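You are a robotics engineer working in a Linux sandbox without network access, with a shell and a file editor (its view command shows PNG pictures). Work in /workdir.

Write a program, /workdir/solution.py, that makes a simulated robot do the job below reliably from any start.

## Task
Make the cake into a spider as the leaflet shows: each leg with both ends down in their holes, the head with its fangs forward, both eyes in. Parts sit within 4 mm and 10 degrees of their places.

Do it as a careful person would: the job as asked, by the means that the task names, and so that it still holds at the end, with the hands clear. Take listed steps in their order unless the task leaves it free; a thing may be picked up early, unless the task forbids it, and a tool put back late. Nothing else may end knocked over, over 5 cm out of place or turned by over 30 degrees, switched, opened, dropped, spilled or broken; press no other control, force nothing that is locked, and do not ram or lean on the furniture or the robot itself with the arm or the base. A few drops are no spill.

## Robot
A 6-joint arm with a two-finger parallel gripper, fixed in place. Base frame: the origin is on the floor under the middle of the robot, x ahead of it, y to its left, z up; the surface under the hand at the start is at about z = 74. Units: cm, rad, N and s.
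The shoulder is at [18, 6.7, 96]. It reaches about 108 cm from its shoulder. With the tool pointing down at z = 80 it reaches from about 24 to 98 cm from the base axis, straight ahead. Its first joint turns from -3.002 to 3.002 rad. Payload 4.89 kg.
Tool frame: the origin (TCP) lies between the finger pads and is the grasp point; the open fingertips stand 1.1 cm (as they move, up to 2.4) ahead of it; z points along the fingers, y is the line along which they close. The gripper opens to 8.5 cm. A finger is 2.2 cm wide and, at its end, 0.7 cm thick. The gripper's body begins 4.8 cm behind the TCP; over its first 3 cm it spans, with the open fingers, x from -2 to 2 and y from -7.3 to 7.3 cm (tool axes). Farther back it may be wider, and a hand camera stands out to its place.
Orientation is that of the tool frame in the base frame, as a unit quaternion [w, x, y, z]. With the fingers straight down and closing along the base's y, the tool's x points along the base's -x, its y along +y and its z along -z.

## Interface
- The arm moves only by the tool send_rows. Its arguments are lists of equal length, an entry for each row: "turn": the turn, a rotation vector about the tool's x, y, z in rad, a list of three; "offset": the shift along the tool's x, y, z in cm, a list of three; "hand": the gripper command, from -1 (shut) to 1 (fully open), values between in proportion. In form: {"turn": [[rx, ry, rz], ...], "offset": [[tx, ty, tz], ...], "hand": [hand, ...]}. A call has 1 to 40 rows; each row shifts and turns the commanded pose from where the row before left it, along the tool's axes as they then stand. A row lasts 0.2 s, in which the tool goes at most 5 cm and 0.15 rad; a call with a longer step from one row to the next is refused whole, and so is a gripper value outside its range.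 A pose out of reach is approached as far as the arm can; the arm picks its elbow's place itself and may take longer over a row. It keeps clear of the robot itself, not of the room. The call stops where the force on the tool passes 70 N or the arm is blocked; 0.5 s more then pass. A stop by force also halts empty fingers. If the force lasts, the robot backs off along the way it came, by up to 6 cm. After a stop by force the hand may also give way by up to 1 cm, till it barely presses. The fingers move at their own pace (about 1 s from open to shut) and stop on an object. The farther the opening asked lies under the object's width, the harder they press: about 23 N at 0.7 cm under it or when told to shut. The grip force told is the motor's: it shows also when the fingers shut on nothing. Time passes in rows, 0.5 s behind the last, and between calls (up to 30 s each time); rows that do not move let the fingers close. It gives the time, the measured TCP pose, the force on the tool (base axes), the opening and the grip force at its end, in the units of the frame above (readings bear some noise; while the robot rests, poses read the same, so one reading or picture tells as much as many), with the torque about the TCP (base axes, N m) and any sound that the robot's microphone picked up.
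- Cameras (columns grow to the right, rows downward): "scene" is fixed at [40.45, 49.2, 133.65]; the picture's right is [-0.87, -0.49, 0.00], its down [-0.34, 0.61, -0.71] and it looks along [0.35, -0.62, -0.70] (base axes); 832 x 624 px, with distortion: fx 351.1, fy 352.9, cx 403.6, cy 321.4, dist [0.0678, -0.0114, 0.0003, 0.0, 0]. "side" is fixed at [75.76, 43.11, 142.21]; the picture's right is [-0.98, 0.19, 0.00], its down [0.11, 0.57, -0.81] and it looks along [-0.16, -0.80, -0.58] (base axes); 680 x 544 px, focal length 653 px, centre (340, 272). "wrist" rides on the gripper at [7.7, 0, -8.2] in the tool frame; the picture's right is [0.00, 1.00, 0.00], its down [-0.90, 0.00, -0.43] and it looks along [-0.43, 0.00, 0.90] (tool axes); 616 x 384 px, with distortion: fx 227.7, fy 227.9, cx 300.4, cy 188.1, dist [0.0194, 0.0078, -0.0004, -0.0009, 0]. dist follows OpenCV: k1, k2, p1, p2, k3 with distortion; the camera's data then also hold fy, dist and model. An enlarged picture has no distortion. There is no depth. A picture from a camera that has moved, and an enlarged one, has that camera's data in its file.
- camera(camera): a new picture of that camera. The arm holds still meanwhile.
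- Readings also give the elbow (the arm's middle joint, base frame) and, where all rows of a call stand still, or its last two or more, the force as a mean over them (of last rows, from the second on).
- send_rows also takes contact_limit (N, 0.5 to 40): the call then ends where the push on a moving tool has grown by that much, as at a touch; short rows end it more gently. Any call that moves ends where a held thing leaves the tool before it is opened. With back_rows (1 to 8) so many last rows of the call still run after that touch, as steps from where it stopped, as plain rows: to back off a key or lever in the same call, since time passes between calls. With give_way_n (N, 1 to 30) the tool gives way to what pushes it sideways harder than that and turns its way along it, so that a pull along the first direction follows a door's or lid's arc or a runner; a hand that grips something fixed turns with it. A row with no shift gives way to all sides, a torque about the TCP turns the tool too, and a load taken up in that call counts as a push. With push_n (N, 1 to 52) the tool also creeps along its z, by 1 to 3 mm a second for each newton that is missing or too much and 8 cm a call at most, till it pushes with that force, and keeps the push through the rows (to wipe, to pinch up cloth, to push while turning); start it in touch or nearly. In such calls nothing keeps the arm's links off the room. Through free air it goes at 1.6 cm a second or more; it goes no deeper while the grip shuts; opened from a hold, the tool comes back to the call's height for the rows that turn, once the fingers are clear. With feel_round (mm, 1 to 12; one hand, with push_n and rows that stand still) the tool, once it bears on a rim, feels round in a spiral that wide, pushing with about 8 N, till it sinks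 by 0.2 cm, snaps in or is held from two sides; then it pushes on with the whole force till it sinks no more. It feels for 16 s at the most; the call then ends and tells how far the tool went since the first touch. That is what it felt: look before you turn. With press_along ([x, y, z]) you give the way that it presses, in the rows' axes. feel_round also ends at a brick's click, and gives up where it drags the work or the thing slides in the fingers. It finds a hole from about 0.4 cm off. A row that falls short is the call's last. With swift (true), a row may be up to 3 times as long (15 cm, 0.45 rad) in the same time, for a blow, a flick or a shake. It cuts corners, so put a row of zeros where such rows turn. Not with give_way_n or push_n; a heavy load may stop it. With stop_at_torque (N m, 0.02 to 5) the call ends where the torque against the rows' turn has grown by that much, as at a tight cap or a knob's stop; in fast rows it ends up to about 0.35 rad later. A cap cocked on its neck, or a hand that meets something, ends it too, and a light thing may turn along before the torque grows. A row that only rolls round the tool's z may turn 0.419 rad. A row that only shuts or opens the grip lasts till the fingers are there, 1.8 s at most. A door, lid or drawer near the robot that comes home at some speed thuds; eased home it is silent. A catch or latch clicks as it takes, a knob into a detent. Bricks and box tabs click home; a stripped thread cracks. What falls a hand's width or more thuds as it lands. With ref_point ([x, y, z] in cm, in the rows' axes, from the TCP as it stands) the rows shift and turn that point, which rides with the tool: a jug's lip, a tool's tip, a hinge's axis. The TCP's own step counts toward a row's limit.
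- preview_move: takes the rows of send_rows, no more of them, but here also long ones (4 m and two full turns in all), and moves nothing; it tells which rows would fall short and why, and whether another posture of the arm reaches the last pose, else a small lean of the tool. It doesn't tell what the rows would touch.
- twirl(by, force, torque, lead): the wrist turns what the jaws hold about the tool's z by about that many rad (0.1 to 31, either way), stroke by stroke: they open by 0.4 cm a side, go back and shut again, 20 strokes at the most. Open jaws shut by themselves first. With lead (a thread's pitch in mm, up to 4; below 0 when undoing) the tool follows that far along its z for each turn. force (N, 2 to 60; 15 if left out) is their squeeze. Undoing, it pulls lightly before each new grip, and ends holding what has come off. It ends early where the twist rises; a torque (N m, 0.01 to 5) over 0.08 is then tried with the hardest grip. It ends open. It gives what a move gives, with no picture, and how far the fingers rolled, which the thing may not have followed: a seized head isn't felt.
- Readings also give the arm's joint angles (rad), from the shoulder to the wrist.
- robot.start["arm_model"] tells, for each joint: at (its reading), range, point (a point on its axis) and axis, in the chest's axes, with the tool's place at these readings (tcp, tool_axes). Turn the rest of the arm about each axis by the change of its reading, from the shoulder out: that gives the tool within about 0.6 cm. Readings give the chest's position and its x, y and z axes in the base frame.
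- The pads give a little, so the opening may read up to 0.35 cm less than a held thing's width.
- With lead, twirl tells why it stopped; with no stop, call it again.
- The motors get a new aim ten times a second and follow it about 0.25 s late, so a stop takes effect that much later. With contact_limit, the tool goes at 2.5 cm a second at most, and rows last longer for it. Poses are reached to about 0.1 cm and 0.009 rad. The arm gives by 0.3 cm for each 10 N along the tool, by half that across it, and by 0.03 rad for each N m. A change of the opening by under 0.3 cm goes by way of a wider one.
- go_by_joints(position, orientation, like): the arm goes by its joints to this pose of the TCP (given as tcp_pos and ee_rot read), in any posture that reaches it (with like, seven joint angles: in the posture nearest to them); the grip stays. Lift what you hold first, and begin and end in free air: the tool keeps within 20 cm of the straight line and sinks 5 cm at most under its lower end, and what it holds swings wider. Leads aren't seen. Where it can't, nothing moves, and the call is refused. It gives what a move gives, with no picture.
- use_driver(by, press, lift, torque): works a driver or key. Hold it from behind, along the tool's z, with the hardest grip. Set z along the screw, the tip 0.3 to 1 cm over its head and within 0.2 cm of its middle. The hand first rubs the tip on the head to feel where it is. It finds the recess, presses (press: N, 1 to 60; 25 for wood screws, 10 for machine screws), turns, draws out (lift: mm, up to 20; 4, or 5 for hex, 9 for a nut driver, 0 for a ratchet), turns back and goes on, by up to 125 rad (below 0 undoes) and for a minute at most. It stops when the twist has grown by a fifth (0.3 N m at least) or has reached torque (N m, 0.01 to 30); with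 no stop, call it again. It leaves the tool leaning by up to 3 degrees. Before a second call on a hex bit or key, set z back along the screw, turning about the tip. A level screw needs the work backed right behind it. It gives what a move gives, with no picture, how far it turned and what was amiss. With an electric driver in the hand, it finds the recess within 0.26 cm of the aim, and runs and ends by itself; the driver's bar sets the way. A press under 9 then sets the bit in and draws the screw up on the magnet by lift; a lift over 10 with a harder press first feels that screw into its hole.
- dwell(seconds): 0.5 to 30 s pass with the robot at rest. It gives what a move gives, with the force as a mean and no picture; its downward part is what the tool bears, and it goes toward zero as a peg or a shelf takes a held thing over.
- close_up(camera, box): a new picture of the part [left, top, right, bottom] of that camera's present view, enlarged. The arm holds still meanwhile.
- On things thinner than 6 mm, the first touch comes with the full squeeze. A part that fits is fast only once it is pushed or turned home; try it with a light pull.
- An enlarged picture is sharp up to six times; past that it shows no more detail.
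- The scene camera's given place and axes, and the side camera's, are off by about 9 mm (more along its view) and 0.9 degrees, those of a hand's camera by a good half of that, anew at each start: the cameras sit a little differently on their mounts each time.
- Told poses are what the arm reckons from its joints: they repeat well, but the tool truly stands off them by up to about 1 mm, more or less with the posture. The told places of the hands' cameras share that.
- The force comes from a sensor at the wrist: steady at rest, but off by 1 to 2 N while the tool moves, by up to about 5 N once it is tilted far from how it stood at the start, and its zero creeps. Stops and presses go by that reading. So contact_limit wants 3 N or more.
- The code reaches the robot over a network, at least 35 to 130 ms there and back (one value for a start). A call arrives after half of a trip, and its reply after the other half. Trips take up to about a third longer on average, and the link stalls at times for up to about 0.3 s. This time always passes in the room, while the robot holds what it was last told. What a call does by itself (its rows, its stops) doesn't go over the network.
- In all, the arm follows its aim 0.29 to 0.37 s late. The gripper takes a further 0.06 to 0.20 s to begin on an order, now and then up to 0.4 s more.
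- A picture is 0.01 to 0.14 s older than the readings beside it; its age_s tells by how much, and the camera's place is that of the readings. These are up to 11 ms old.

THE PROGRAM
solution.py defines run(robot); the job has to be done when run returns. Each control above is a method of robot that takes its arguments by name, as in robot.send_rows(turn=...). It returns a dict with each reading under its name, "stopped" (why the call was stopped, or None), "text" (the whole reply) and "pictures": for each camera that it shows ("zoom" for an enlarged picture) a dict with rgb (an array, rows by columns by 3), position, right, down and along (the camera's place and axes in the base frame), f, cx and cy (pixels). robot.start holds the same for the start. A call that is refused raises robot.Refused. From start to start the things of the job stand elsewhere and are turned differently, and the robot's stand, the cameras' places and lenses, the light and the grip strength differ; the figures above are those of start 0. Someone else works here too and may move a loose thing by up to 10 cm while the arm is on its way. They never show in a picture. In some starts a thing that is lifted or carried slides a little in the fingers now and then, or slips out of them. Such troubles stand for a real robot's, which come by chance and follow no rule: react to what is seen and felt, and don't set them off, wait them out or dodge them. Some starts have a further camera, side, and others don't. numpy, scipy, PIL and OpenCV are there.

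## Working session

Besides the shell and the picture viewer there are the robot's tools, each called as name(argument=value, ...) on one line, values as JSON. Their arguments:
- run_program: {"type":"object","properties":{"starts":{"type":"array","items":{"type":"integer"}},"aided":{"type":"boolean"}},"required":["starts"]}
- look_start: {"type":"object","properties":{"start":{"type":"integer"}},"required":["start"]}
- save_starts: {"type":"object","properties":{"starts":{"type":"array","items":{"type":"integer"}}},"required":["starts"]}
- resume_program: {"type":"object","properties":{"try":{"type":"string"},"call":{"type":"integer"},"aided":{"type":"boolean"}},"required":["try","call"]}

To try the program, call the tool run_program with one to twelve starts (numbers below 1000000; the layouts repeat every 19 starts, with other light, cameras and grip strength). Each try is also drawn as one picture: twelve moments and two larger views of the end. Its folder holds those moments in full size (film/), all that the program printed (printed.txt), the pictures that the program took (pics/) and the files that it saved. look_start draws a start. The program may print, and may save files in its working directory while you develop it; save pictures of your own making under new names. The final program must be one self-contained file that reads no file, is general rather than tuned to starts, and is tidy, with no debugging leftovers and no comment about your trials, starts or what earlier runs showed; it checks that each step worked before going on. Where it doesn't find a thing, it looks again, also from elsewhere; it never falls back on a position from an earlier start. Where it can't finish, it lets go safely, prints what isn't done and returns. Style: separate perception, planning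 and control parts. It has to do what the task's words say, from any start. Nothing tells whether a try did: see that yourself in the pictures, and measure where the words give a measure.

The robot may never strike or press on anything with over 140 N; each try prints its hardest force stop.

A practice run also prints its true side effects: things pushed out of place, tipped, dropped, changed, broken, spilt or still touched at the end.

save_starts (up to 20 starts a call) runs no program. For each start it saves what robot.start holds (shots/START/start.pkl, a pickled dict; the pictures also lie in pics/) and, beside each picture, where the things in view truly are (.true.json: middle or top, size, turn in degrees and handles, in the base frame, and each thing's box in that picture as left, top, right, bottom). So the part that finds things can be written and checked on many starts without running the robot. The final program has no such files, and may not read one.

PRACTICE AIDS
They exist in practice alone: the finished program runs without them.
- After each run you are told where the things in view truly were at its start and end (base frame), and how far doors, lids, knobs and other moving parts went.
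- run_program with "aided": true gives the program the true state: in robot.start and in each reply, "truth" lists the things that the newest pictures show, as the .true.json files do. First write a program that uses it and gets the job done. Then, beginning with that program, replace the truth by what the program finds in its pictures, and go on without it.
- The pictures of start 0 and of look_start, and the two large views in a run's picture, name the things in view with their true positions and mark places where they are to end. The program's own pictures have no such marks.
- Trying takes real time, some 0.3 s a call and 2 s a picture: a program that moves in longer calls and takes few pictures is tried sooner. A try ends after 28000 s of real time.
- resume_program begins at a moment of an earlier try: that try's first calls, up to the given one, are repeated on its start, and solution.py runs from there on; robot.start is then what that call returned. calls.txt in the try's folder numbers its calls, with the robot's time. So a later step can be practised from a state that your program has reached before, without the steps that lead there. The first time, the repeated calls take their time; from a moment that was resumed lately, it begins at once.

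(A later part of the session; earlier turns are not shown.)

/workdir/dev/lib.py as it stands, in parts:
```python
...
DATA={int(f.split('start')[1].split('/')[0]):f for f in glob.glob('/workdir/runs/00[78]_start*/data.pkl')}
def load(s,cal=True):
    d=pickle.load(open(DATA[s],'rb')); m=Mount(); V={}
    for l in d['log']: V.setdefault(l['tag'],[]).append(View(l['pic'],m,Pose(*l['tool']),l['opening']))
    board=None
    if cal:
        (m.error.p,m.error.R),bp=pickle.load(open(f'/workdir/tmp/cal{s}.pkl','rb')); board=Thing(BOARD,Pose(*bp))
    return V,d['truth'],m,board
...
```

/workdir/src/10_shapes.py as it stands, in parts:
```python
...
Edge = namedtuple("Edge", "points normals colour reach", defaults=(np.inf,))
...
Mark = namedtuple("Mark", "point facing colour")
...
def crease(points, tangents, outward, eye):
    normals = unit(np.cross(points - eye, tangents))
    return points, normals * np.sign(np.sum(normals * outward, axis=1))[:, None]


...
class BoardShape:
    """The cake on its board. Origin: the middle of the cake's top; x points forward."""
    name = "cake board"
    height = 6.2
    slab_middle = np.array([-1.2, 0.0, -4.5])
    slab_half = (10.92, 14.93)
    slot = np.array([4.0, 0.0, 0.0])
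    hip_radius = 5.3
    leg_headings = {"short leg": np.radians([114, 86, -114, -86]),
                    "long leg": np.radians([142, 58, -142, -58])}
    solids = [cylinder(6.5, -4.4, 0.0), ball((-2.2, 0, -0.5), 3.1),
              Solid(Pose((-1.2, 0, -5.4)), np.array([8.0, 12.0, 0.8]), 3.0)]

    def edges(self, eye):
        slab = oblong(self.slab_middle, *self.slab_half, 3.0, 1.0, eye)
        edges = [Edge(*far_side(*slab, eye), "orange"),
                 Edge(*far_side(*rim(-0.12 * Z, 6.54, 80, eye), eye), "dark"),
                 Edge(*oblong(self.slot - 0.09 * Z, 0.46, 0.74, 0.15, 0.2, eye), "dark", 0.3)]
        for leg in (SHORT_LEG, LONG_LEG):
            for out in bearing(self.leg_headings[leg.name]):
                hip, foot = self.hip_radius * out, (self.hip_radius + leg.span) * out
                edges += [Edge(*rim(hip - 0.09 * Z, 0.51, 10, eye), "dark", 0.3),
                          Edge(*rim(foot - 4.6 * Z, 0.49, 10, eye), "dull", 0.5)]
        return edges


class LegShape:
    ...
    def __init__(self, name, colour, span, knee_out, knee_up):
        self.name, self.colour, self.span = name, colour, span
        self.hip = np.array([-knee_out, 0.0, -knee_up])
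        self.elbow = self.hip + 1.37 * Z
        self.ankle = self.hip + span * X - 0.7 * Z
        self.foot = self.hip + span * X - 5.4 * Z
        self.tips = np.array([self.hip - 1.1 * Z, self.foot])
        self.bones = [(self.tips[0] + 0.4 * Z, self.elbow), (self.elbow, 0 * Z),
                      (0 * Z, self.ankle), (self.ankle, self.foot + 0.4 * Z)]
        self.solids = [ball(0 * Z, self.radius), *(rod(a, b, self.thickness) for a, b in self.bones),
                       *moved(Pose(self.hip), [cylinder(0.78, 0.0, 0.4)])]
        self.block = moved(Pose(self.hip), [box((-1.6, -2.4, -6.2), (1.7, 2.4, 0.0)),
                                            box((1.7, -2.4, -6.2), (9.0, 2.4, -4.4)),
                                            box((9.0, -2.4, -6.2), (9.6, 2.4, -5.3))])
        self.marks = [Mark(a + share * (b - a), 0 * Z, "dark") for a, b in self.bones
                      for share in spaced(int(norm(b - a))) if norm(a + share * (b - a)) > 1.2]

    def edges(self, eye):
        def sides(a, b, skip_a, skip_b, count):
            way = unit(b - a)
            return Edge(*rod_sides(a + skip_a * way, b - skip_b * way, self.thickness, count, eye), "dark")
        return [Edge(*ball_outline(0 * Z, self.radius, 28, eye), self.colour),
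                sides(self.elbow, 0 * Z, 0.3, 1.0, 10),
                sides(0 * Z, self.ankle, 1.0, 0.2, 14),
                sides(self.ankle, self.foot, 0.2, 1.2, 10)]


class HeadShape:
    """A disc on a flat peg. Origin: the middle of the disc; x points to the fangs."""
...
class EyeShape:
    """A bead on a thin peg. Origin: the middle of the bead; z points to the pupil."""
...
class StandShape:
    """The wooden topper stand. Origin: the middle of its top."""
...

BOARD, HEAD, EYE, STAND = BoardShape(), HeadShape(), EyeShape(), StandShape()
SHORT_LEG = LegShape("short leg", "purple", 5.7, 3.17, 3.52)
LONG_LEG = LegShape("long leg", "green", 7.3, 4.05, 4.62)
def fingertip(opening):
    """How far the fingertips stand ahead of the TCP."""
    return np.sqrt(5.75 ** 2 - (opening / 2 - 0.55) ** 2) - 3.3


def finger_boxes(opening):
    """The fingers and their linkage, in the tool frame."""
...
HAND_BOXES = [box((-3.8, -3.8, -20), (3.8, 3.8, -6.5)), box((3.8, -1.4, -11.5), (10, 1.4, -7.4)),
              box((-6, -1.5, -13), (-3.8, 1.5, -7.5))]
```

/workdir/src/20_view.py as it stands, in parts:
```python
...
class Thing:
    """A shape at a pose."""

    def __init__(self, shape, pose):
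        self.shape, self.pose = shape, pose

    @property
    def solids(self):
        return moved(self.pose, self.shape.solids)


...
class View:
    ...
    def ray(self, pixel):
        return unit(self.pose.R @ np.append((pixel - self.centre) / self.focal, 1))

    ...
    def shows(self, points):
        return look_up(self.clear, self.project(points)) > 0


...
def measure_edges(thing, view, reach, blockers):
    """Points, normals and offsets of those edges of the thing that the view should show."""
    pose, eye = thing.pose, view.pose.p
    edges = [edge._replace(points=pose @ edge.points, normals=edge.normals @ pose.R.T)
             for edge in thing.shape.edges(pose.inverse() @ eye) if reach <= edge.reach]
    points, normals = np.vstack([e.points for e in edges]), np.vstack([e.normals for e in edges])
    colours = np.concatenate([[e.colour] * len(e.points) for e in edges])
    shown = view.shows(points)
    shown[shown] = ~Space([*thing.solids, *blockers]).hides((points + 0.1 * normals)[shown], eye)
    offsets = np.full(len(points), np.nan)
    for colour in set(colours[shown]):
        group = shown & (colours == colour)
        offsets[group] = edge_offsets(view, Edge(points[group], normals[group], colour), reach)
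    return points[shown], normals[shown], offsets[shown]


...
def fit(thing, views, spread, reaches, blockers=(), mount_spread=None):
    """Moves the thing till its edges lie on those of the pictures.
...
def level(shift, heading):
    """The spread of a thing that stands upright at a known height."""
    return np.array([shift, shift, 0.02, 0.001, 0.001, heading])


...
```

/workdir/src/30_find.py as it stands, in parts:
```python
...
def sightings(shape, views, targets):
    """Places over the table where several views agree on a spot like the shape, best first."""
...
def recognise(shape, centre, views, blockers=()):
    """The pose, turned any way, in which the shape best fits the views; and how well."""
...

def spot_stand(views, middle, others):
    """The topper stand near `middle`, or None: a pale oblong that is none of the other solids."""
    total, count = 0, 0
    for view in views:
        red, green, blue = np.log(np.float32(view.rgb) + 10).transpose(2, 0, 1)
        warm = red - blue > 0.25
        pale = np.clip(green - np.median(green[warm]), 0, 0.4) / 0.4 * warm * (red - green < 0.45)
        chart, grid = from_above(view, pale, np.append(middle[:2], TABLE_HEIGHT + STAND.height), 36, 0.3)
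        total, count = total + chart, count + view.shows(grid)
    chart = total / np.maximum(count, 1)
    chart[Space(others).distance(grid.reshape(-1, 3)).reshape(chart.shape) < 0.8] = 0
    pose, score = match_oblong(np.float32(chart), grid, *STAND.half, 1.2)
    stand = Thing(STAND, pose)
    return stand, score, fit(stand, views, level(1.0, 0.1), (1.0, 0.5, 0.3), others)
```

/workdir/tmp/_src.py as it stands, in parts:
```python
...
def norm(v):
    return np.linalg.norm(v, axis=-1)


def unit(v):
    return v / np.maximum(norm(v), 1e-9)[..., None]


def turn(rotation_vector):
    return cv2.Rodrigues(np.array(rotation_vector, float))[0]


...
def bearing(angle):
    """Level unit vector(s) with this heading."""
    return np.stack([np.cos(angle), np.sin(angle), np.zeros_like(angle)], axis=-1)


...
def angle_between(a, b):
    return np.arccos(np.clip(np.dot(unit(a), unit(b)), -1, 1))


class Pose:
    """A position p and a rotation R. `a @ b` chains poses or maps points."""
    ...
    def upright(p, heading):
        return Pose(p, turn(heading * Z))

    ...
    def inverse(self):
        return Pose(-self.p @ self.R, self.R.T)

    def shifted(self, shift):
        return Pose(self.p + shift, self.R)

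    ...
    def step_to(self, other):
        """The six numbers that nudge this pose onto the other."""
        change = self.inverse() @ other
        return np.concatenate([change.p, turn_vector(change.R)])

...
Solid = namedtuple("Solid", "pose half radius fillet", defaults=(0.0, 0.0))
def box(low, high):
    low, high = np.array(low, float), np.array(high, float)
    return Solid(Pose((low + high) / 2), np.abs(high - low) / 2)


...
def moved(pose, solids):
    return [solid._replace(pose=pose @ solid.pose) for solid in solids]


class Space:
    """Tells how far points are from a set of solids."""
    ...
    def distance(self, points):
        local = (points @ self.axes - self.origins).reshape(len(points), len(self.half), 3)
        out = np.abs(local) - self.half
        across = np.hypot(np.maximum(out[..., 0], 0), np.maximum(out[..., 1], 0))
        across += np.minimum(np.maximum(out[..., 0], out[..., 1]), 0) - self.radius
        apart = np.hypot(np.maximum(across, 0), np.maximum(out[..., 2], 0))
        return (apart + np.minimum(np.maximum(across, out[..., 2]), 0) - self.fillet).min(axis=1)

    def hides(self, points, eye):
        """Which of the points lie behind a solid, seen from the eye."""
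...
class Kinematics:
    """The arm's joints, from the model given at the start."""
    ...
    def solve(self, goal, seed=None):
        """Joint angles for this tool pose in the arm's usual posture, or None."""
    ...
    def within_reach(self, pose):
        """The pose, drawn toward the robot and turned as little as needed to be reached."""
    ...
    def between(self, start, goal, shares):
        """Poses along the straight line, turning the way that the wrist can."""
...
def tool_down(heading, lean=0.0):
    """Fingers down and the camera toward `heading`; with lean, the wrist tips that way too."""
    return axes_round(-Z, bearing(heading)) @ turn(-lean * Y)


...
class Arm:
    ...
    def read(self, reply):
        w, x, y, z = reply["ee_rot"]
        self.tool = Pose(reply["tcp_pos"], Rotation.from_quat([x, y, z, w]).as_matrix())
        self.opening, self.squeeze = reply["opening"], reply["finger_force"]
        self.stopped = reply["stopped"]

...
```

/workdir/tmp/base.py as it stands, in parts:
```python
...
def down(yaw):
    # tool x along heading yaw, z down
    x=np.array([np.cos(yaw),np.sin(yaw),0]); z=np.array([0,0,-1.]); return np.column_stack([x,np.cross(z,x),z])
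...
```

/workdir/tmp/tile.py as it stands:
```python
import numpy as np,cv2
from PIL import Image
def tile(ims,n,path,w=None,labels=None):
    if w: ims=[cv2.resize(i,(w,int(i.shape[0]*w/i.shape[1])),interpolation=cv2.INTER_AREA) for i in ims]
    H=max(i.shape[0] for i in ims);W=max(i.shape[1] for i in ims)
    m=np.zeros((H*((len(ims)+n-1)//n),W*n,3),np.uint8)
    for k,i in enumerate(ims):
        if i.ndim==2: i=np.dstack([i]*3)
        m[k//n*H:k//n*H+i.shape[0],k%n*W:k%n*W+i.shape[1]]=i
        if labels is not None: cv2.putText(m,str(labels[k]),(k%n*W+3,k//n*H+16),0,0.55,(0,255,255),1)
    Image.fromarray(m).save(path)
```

View /workdir/tmp/a.png

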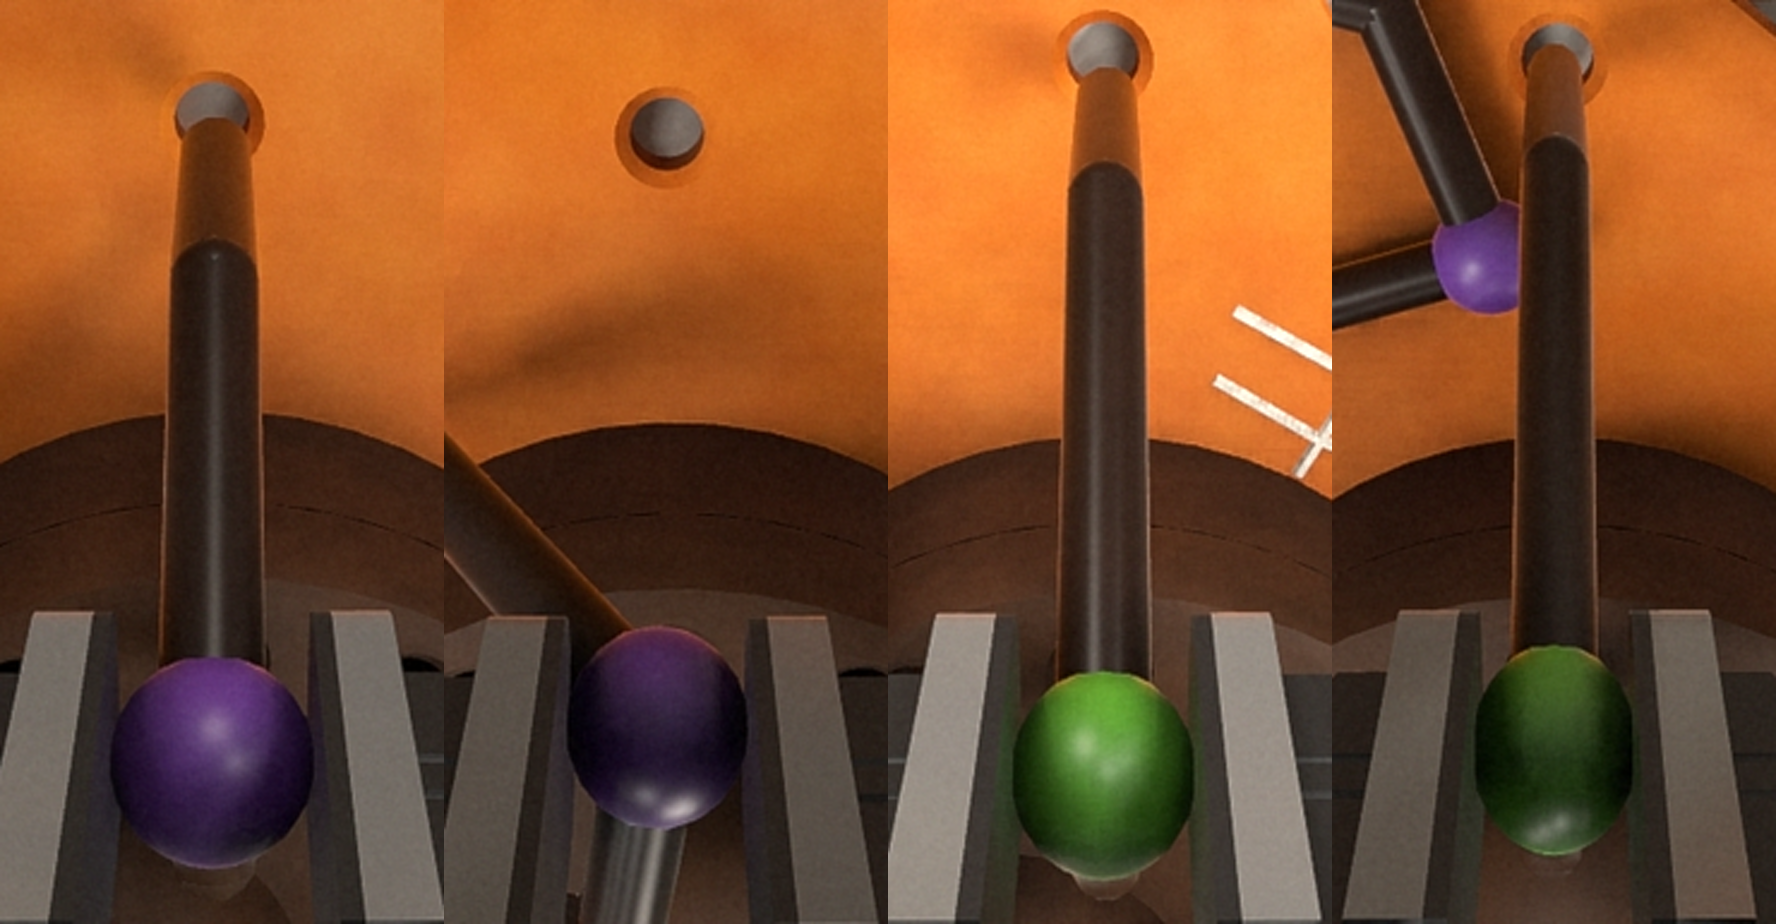

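```bash
cd /workdir; python - <<'E'
s=open('src/10_shapes.py').read()
s=s.replace('''                sides(self.ankle, self.foot, 0.2, 1.2, 10)]
''','''                sides(self.ankle, self.foot, 0.2, 0.3, 10), self.toe(eye)]

    def toe(self, eye):
        """The end of the foot, on the side toward the camera."""
        way = eye - self.foot
        outward = bearing(np.arctan2(way[1], way[0]) + np.linspace(-0.6, 0.6, 8))
        points = self.foot + 0.15 * Z + 0.4 * outward
        return Edge(*crease(points, np.cross(Z, outward), outward - Z, eye), "black")
''')
s=s.replace('''    leg_headings = {''','''    leaflet = box((-1.0, -32, -1.0), (1.0, 24, 35))._replace(
        pose=Pose((-26.0, -4.0, 7.0), turn(-0.63 * Y)))
    leg_headings = {''') if False else s
open('src/10_shapes.py','w').write(s)

s=open('src/20_view.py').read()
s=s.replace('''    """A shape at a pose."""

    def __init__(self, shape, pose):
        self.shape, self.pose = shape, pose
''','''    """A shape at a pose. `squash` is how the fingers deform it, in its own axes."""

    def __init__(self, shape, pose, squash=np.eye(3)):
        self.shape, self.pose, self.squash = shape, pose, squash
''')
s=s.replace('''    pose, eye = thing.pose, view.pose.p
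    edges = [edge._replace(points=pose @ edge.points, normals=edge.normals @ pose.R.T)
             for edge in thing.shape.edges(pose.inverse() @ eye) if reach <= edge.reach]
    points, normals = np.vstack([e.points for e in edges]), np.vstack([e.normals for e in edges])
    colours = np.concatenate([[e.colour] * len(e.points) for e in edges])
    shown = view.shows(points)
    shown[shown] = ~Space([*thing.solids, *blockers]).hides((points + 0.1 * normals)[shown], eye)
''','''    unsquash = np.linalg.inv(thing.squash)
    eye = unsquash @ (thing.pose.inverse() @ view.pose.p)
    edges = [edge for edge in thing.shape.edges(eye) if reach <= edge.reach]
    points, normals = np.vstack([e.points for e in edges]), np.vstack([e.normals for e in edges])
    colours = np.concatenate([[e.colour] * len(e.points) for e in edges])
    shown = ~Space(thing.shape.solids).hides(points + 0.1 * normals, eye)
    points, normals = thing.pose @ (points @ thing.squash), unit(normals @ unsquash) @ thing.pose.R.T
    shown &= view.shows(points)
    shown[shown] = ~Space(blockers).hides((points + 0.1 * normals)[shown], view.pose.p)
''')
open('src/20_view.py','w').write(s)

s=open('src/30_find.py').read()
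a=s.index('def spot_stand')
s=s[:a]+s[a:].replace('''    return stand, score, fit(stand, views, level(1.0, 0.1), (1.0, 0.5, 0.3), others)
''','''    return stand if score > 0.3 and fit(stand, views, level(1.0, 0.1), (1.0, 0.5, 0.3), others) > 0.5 else None
''')
open('src/30_find.py','w').write(s)
E
cat > src/35_scene.py <<'E'

# A place for a part: its pose is given in the frame of the thing that carries it.
Seat = namedtuple("Seat", "label shape carrier pose")


def leaflet_seats():
    """The places of all parts, in the order of the leaflet."""
    seats = []
    for leg in (SHORT_LEG, LONG_LEG):
        for heading in BOARD.leg_headings[leg.name]:
            side = "left" if heading > 0 else "right"
            end = "front" if abs(heading) < np.pi / 2 else "rear"
            pose = Pose.upright(0 * Z, heading) @ Pose(BOARD.hip_radius * X - leg.hip)
            seats.append(Seat(f"{end} {side} {leg.name}", leg, "board", pose))
    seats.append(Seat("head", HEAD, "board", Pose(BOARD.slot - HEAD.bottom * Z)))
    for side, socket in zip(("left", "right"), HEAD.sockets):
        seats.append(Seat(f"{side} eye", EYE, "head", Pose(socket - EYE.bottom * Z)))
    return seats


def misfit(shape, pose, place):
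    """Distance and angle between a part and its place; an eye may spin freely."""
    step = place.step_to(pose)
    return norm(step[:3]), angle_between(pose.R[:, 2], place.R[:, 2]) if shape is EYE else norm(step[3:])


class Scene:
    """What is known to be on the table."""

    def __init__(self, board):
        self.board = board
        self.seats = leaflet_seats()
        self.fitted = {}
        self.loose = []
        self.blocks = []
        self.stand = None
        self.table_height = board.pose.p[2] - BOARD.height
        self.station = board.pose @ Pose(-BOARD.height * Z)
        leaflet = Solid(Pose((-26.0, -4.0, 13.0), turn(-0.63 * Y)), np.array([1.0, 28.0, 18.0]))
        self.leaflet = moved(self.station, [leaflet, box((-60, -32, 0), (-25, 24, 14))])

    def carrier(self, seat):
        return self.board if seat.carrier == "board" else self.fitted[seat.carrier]

    def place(self, seat):
        return self.carrier(seat).pose @ seat.pose

    def open_seats(self, shape=None):
        return [seat for seat in self.seats if seat.label not in self.fitted and shape in (None, seat.shape)]

    def move_board(self, pose):
        """Sets the board's pose, and takes along what is fitted to it."""
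        change = pose @ self.board.pose.inverse()
        for thing in (self.board, *self.fitted.values()):
            thing.pose = change @ thing.pose

    def solids(self, *without):
        things = (self.board, self.stand, *self.fitted.values(), *self.loose, *self.blocks)
        return [solid for thing in things if thing is not None and thing not in without for solid in thing.solids]

    def room(self, point, *without):
        """Everything near this point that the hand must keep off."""
        near = [solid for solid in self.solids(*without) if norm(solid.pose.p - point) < 26 + norm(solid.half)]
        return Space([*near, *self.leaflet, box((-300, -300, 0), (300, 300, self.table_height))])

    def may_hold_part(self, point):
        """False inside the cake, on the leaflet and at a part that is already fitted."""
        return (Space(self.board.solids + self.leaflet).distance(point[None])[0] > 0.3
                and (self.station.inverse() @ point)[0] > -26
                and all(norm(point - part.pose.p) > 1.2 * part.shape.radius for part in self.fitted.values()))

    def note_block(self, leg):
        """Remembers the stretch of drying block under a leg that stands in one."""
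        height = leg.pose.p[2] + leg.shape.hip[2] - self.table_height
        if leg.pose.tilt < 0.1 and abs(height - BOARD.height) < 0.5 and norm(leg.pose.p - self.board.pose.p) > 15:
            pose = Pose.upright(leg.pose @ leg.shape.hip, leg.pose.heading)
            self.blocks = [block for block in self.blocks if norm(block.pose.p - pose.p) > 3]
            self.blocks.append(Thing(BLOCK, pose))

    def take_stock(self, views, targets, ignored):
        """Finds the loose parts, the drying blocks and the stand in views of the whole table."""
        self.loose = []
        for shape in (SHORT_LEG, LONG_LEG, HEAD, EYE):
            wanted, ranked = len(self.open_seats(shape)), []
            places = [(point, score) for point, score in sightings(shape, views, targets)
                      if self.may_hold_part(point) and all(norm(point - other) > 2 for other in ignored)]
            for point, score in places[:wanted + 8 if wanted else 0]:
                showing = [view for view in views if view.shows(point[None])[0]] or views
                part, quality = recognise(shape, point, showing, self.solids(self.stand))
                ranked.append((quality + 0.5 * min(score, 1.0), part))
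            ranked.sort(key=lambda pair: -pair[0])
            self.loose += [part for rank, part in ranked[:wanted] if rank > 0.65]
            for part in self.loose:
                if part.shape is shape and isinstance(shape, LegShape):
                    self.note_block(part)
        self.stand = spot_stand(views, self.station @ (25 * Y), self.solids(self.stand))

E
python - <<'E'
s=open('/workdir/src/10_shapes.py').read()
a=s.index("        self.block = moved"); b=s.index("        self.marks = [Mark(a + share")
s=s[:a]+s[b:]
s=s.replace('''BOARD, HEAD, EYE, STAND = BoardShape(), HeadShape(), EyeShape(), StandShape()''','''class BlockShape:
    """One leg's stretch of a drying block. Origin: its hip hole; x points to the foot hole."""
    name = "drying block"
    solids = [box((-1.6, -2.4, -6.2), (1.6, 2.4, 0.0)), box((1.6, -2.4, -6.2), (9.0, 2.4, -4.4)),
              box((9.0, -2.4, -6.2), (9.6, 2.4, -5.3))]


BOARD, HEAD, EYE, STAND, BLOCK = BoardShape(), HeadShape(), EyeShape(), StandShape(), BlockShape()''')
open('/workdir/src/10_shapes.py','w').write(s)
E
cat > src/45_plan.py <<'E'

SQUASH = 0.38       # so much under a part's width the fingers press about half of what dents it
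GAP = 0.5           # between each open finger and the part
STAND_OFF = 6.0     # where the hand looks before it closes in
CARRY_HEIGHT = 13.5  # of the lowest point of hand and part over the table, on the way

# A way to grip: the tool's pose in the part's frame, the width gripped, and how little it is liked.
Hold = namedtuple("Hold", "tool width cost")
# A hold, the part's pose at its place in the frame of that place, and the hand's least clearance.
Transfer = namedtuple("Transfer", "hold spin clearance")


def hold_at(contact, width, rotation, bite, cost, offset=0.0):
    """Fingertips `bite` past the contact point, and `offset` aside along the tool's x."""
    return Hold(Pose(contact - rotation @ (offset, 0, fingertip(width - SQUASH) - bite), rotation), width, cost)


def holds(shape):
    """The ways to grip a part of this shape."""
    width, headings = 2 * shape.radius, 2 * np.pi * np.arange(24) / 24
    if shape is HEAD:
        return [hold_at(0.3 * Z, width, tool_down(heading, lean), bite, 0.3 * (1 - bite) + 0.5 * max(lean, 0))
                for heading, lean, bite in product(headings, (0, -0.4, -0.8, 0.4, 0.8), (0.9, 0.4))
                if abs(np.cos(heading)) > 0.65]
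    if shape is EYE:
        return [hold_at(0 * Z, width, tool_down(heading, lean), bite, (0.6 - bite) + 0.3 * abs(offset), offset)
                for heading, lean, bite, offset in product(headings, (0, -0.4, -0.8, -1.05, 0.4, 0.8),
                                                           (0.6, 0.3), (0, 0.35, -0.35))]
    return [hold_at(0 * Z, width, tool_down(heading, lean), 1.1, 0.3 * heading)
            for heading, lean in product((0, np.pi), (0, 0.2, 0.4, 0.6, -0.2, -0.4))]


def surface(solid, gap):
    """Points on a box, at most `gap` apart."""
    steps = [np.linspace(-half, half, int(2 * half / gap) + 2) for half in solid.half]
    points = np.array(list(product(*steps)))
    return solid.pose @ points[np.any(np.abs(points) > solid.half - 1e-6, axis=1)]


def hand_points(width):
    """Points on the hand, open and shut on this width, and the margin that each needs."""
    fine = finger_boxes(width + 2 * GAP)[1:5] + finger_boxes(width - SQUASH)[1:3]
    coarse = finger_boxes(width + 2 * GAP)[:1] + finger_boxes(width + 2 * GAP)[5:]
    wrist = box((-4.5, -4.5, -30), (4.5, 4.5, -20))
    groups = [(fine, 0.8, 0.0), (coarse, 1.6, 0.1), (HAND_BOXES, 2.5, 0.6), ([wrist], 5.0, 2.0)]
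    points = [np.vstack([surface(solid, gap) for solid in solids]) for solids, gap, _ in groups]
    return np.vstack(points), np.concatenate([[group[2]] * len(each) for group, each in zip(groups, points)])


def backed_off(tool, distance):
    return tool @ Pose(-distance * Z)


def raised(tool, part_points, table_height):
    """The tool over this pose, so high that hand and part pass over everything."""
    hand = np.vstack([surface(solid, 20) for solid in finger_boxes(3.0) + HAND_BOXES] + [part_points])
    return tool.shifted(max(table_height + CARRY_HEIGHT - (tool @ hand)[:, 2].min(), 0) * Z)


def route(kinematics, start, goal, part_points, table_height):
    """Waypoints up, across and down."""
    up, over = (kinematics.within_reach(raised(pose, part_points, table_height)) or pose for pose in (start, goal))
    turning = kinematics.between(up, over, (0.25, 0.5, 0.75))
    sag = max(raised(pose, part_points, table_height).p[2] - pose.p[2] for pose in turning)
    if sag > 0.5:
        up, over = (kinematics.within_reach(pose.shifted(sag * Z)) or pose for pose in (up, over))
    return [pose for pose, end in ((up, start), (over, goal)) if norm(pose.p - end.p) > 0.2] + [goal]


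def plan_transfer(kinematics, scene, part, place):
    """The best way to take the part from where it is to this place, or None."""
    shape, enough, least = part.shape, 0.45, 0.1
    here, there = scene.room(part.pose.p, part), scene.room(place.p, part)
    ways = holds(shape)
    points, margins = hand_points(ways[0].width)
    spins = [Pose.upright(0 * Z, angle) for angle in 2 * np.pi * np.arange(24 if shape is EYE else 1) / 24]
    known = {}

    def clearance(room, tool, part_points):
        """How well the hand keeps clear at this pose and on its way there; -1 if out of reach."""
        key = (room, *np.round([*tool.p, *tool.R.ravel()], 3))
        if key not in known:
            known[key] = (room.distance(tool @ points) - margins).min()
            if known[key] > least:
                ways_in = (backed_off(tool, 2.0), backed_off(tool, STAND_OFF), tool.shifted(2.5 * Z))
                known[key] = min(enough, known[key], *((room.distance(pose @ points) - margins).min() for pose in ways_in))
                high = raised(tool, part_points, scene.table_height)
                if any(kinematics.solve(pose) is None for pose in (tool, ways_in[1], high)):
                    known[key] = -1.0
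        return known[key]

    def strain(tool):
        """Cost of leaning the tool and of winding up the wrist."""
        toward_robot = angle_between(tool.R[:, 0] * (1, 1, 0), -tool.p * (1, 1, 0))
        return 0.6 * angle_between(tool.R[:, 2], -Z) + 0.02 * toward_robot

    best, best_cost = None, np.inf
    options = sorted(((hold.cost + strain(part.pose @ hold.tool), hold) for hold in ways), key=lambda pair: pair[0])
    for cost, hold in options:
        if cost + 0.6 * angle_between(hold.tool.R[:, 2], -Z) >= best_cost:
            continue
        carried = hold.tool.inverse() @ shape.tips
        at_pick = clearance(here, part.pose @ hold.tool, carried)
        for spin in spins if at_pick > least else []:
            tool = place @ spin @ hold.tool
            at_place = clearance(there, tool, carried)
            total = cost + strain(tool) + 1.5 * (2 * enough - at_pick - at_place)
            if at_place > least and total < best_cost:
                best, best_cost = Transfer(hold, spin, min(at_pick, at_place)), total
    return best

E
cat > dev/t_plan.py <<'E'
exec(open('/workdir/dev/lib.py').read())
rec=pickle.load(open('tmp/rec.pkl','rb'))
for s in sorted(DATA):
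    V,T,m,b=load(s); vs=V['board'][:1]+V['survey']; K=Kinematics(pickle.load(open(f'shots/{s}/start.pkl','rb')))
    tg=[v.pose.p+v.ray(v.size/2)*(78-v.pose.p[2])/v.ray(v.size/2)[2] for v in vs]
    sc=Scene(b); t0=time.time(); sc.take_stock(vs,tg,[]); out=[f'{len(sc.loose)} {len(sc.blocks)} {sc.stand is not None} {time.time()-t0:.1f}s']
    for (s2,k),pr in rec.items():
        if s2==s:
            p=min([p for p in sc.loose],key=lambda p:norm(p.pose.p-pr[0])); p.pose=Pose(*pr)
    for seat in sc.seats:
        part=max([p for p in sc.loose if p.shape is seat.shape],key=lambda p:round(p.pose.tilt,0)-norm(p.pose.p-sc.place(seat).p)/100); t0=time.time()
        tr=plan_transfer(K,sc,part,sc.place(seat)); dt=time.time()-t0
        if tr is None: out.append('NONE')
        else:
            a=part.pose@tr.hold.tool; c=sc.place(seat)@tr.spin@tr.hold.tool; d=lambda t:round(np.degrees(angle_between(t.R[:,2],-Z)))
            out.append(f"{d(a)}/{d(c)}"+(f"h{np.degrees(c.heading-b.pose.heading)%360:.0f}" if seat.shape in(HEAD,EYE) else '')+f":{tr.clearance:.2f}c{tr.hold.cost:.1f}"+(f'({dt:.1f}s)' if dt>.5 else ''))
        sc.loose.remove(part); part.pose=sc.place(seat); sc.fitted[seat.label]=part
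    print(s,*out)
E
python dev/t_plan.py
```

```text
0 11 8 True 4.2s 1/0:0.45c0.0 1/0:0.41c0.0 1/0:0.45c0.0 0/0:0.41c0.0 0/0:0.45c0.0 0/0:0.45c0.0 1/0:0.45c0.0 0/0:0.45c0.0 30/23h315:0.13c0.4 0/0h15:0.37c0.0(0.7s) 0/0h90:0.37c0.0(0.5s)
3 11 8 True 4.2s 1/0:0.45c0.0 2/0:0.41c0.0 0/0:0.45c0.0 12/11:0.30c0.0 0/0:0.45c0.0 1/0:0.45c0.0 0/0:0.45c0.0 23/23:0.45c0.0 1/0h315:0.45c0.0 0/0h15:0.37c0.0(0.7s) 0/0h90:0.37c0.0
4 11 8 True 4.7s 0/0:0.45c0.0 0/0:0.41c0.0 1/0:0.45c0.0 1/0:0.41c0.0 0/0:0.45c0.0 1/0:0.45c0.0 0/0:0.45c0.0 1/0:0.45c0.0 31/23h45:0.43c0.2 0/0h15:0.37c0.0(0.7s) 0/0h90:0.37c0.0(0.5s)
5 11 8 True 4.5s 1/0:0.45c0.0 0/0:0.41c0.0 0/0:0.45c0.0 1/0:0.41c0.0 0/0:0.45c0.0 1/0:0.45c0.0 0/0:0.45c0.0 1/0:0.45c0.0 1/0h315:0.45c0.0 0/0h0:0.37c0.0(0.8s) 23/23h75:0.40c0.4(3.0s)
7 11 8 True 3.7s 0/0:0.45c0.0 2/0:0.41c0.0 0/0:0.45c0.0 1/0:0.41c0.0 1/0:0.45c0.0 0/0:0.45c0.0 1/0:0.45c0.0 1/0:0.45c0.0 44/0h135:0.40c0.0 0/0h0:0.37c0.0(0.7s) 0/0h90:0.37c0.0
9 11 8 True 4.5s 0/0:0.45c0.0 0/0:0.41c0.0 1/0:0.45c0.0 1/0:0.41c0.0 0/0:0.45c0.0 0/0:0.45c0.0 0/0:0.45c0.0 1/0:0.45c0.0 1/0h45:0.45c0.0 0/0h30:0.37c0.0(0.6s) 0/0h90:0.37c0.0
10 11 8 True 4.3s 0/0:0.45c0.0 1/0:0.41c0.0 1/0:0.45c0.0 1/0:0.41c0.0 1/0:0.45c0.0 0/0:0.45c0.0 2/0:0.45c0.0 1/0:0.45c0.0 2/0h135:0.45c0.2 1/0h15:0.37c0.0(0.8s) 0/0h90:0.37c0.0
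11 11 8 True 3.7s 1/0:0.45c0.0 1/0:0.41c0.0 1/0:0.45c0.0 1/0:0.41c0.0 0/0:0.45c0.0 0/0:0.45c0.0 0/0:0.45c0.0 0/0:0.45c0.0 1/0h315:0.45c0.0 NONE 0/0h90:0.37c0.0
13 11 8 True 4.1s 0/0:0.45c0.0 1/0:0.41c0.0 0/0:0.45c0.0 1/0:0.41c0.0 0/0:0.45c0.0 0/0:0.45c0.0 0/0:0.45c0.0 1/0:0.45c0.0 0/0h45:0.45c0.0 0/0h15:0.37c0.0(0.8s) 0/0h90:0.37c0.0(0.5s)
14 11 8 True 4.1s 1/0:0.45c0.0 1/0:0.41c0.0 1/0:0.45c0.0 1/0:0.41c0.0 0/0:0.45c0.0 1/0:0.45c0.0 0/0:0.45c0.0 1/0:0.45c0.0 1/0h315:0.45c0.0 0/0h360:0.37c0.0(0.8s) 0/0h90:0.37c0.0(0.6s)
16 11 8 True 4.1s 1/0:0.45c0.0 1/0:0.41c0.0 0/0:0.45c0.0 1/0:0.41c0.0 0/0:0.45c0.0 0/0:0.45c0.0 0/0:0.45c0.0 2/0:0.45c0.0 1/0h45:0.45c0.0 0/0h30:0.37c0.0(0.7s) 0/0h90:0.37c0.0
17 11 8 True 3.7s NONE 0/0:0.41c0.0 0/0:0.45c0.0 1/0:0.41c0.0 1/0:0.45c0.0 0/0:0.45c0.0 0/0:0.45c0.0 0/0:0.45c0.0 NONE 0/0h15:0.37c0.0(0.7s) 0/0h90:0.37c0.0(0.5s)
18 11 8 True 4.6s 1/0:0.45c0.0 0/0:0.41c0.0 1/0:0.45c0.0 1/0:0.41c0.0 1/0:0.45c0.0 0/0:0.45c0.0 0/0:0.45c0.0 1/0:0.45c0.0 30/23h135:0.45c0.2 0/0h15:0.37c0.0(0.8s) 0/0h90:0.37c0.0
```

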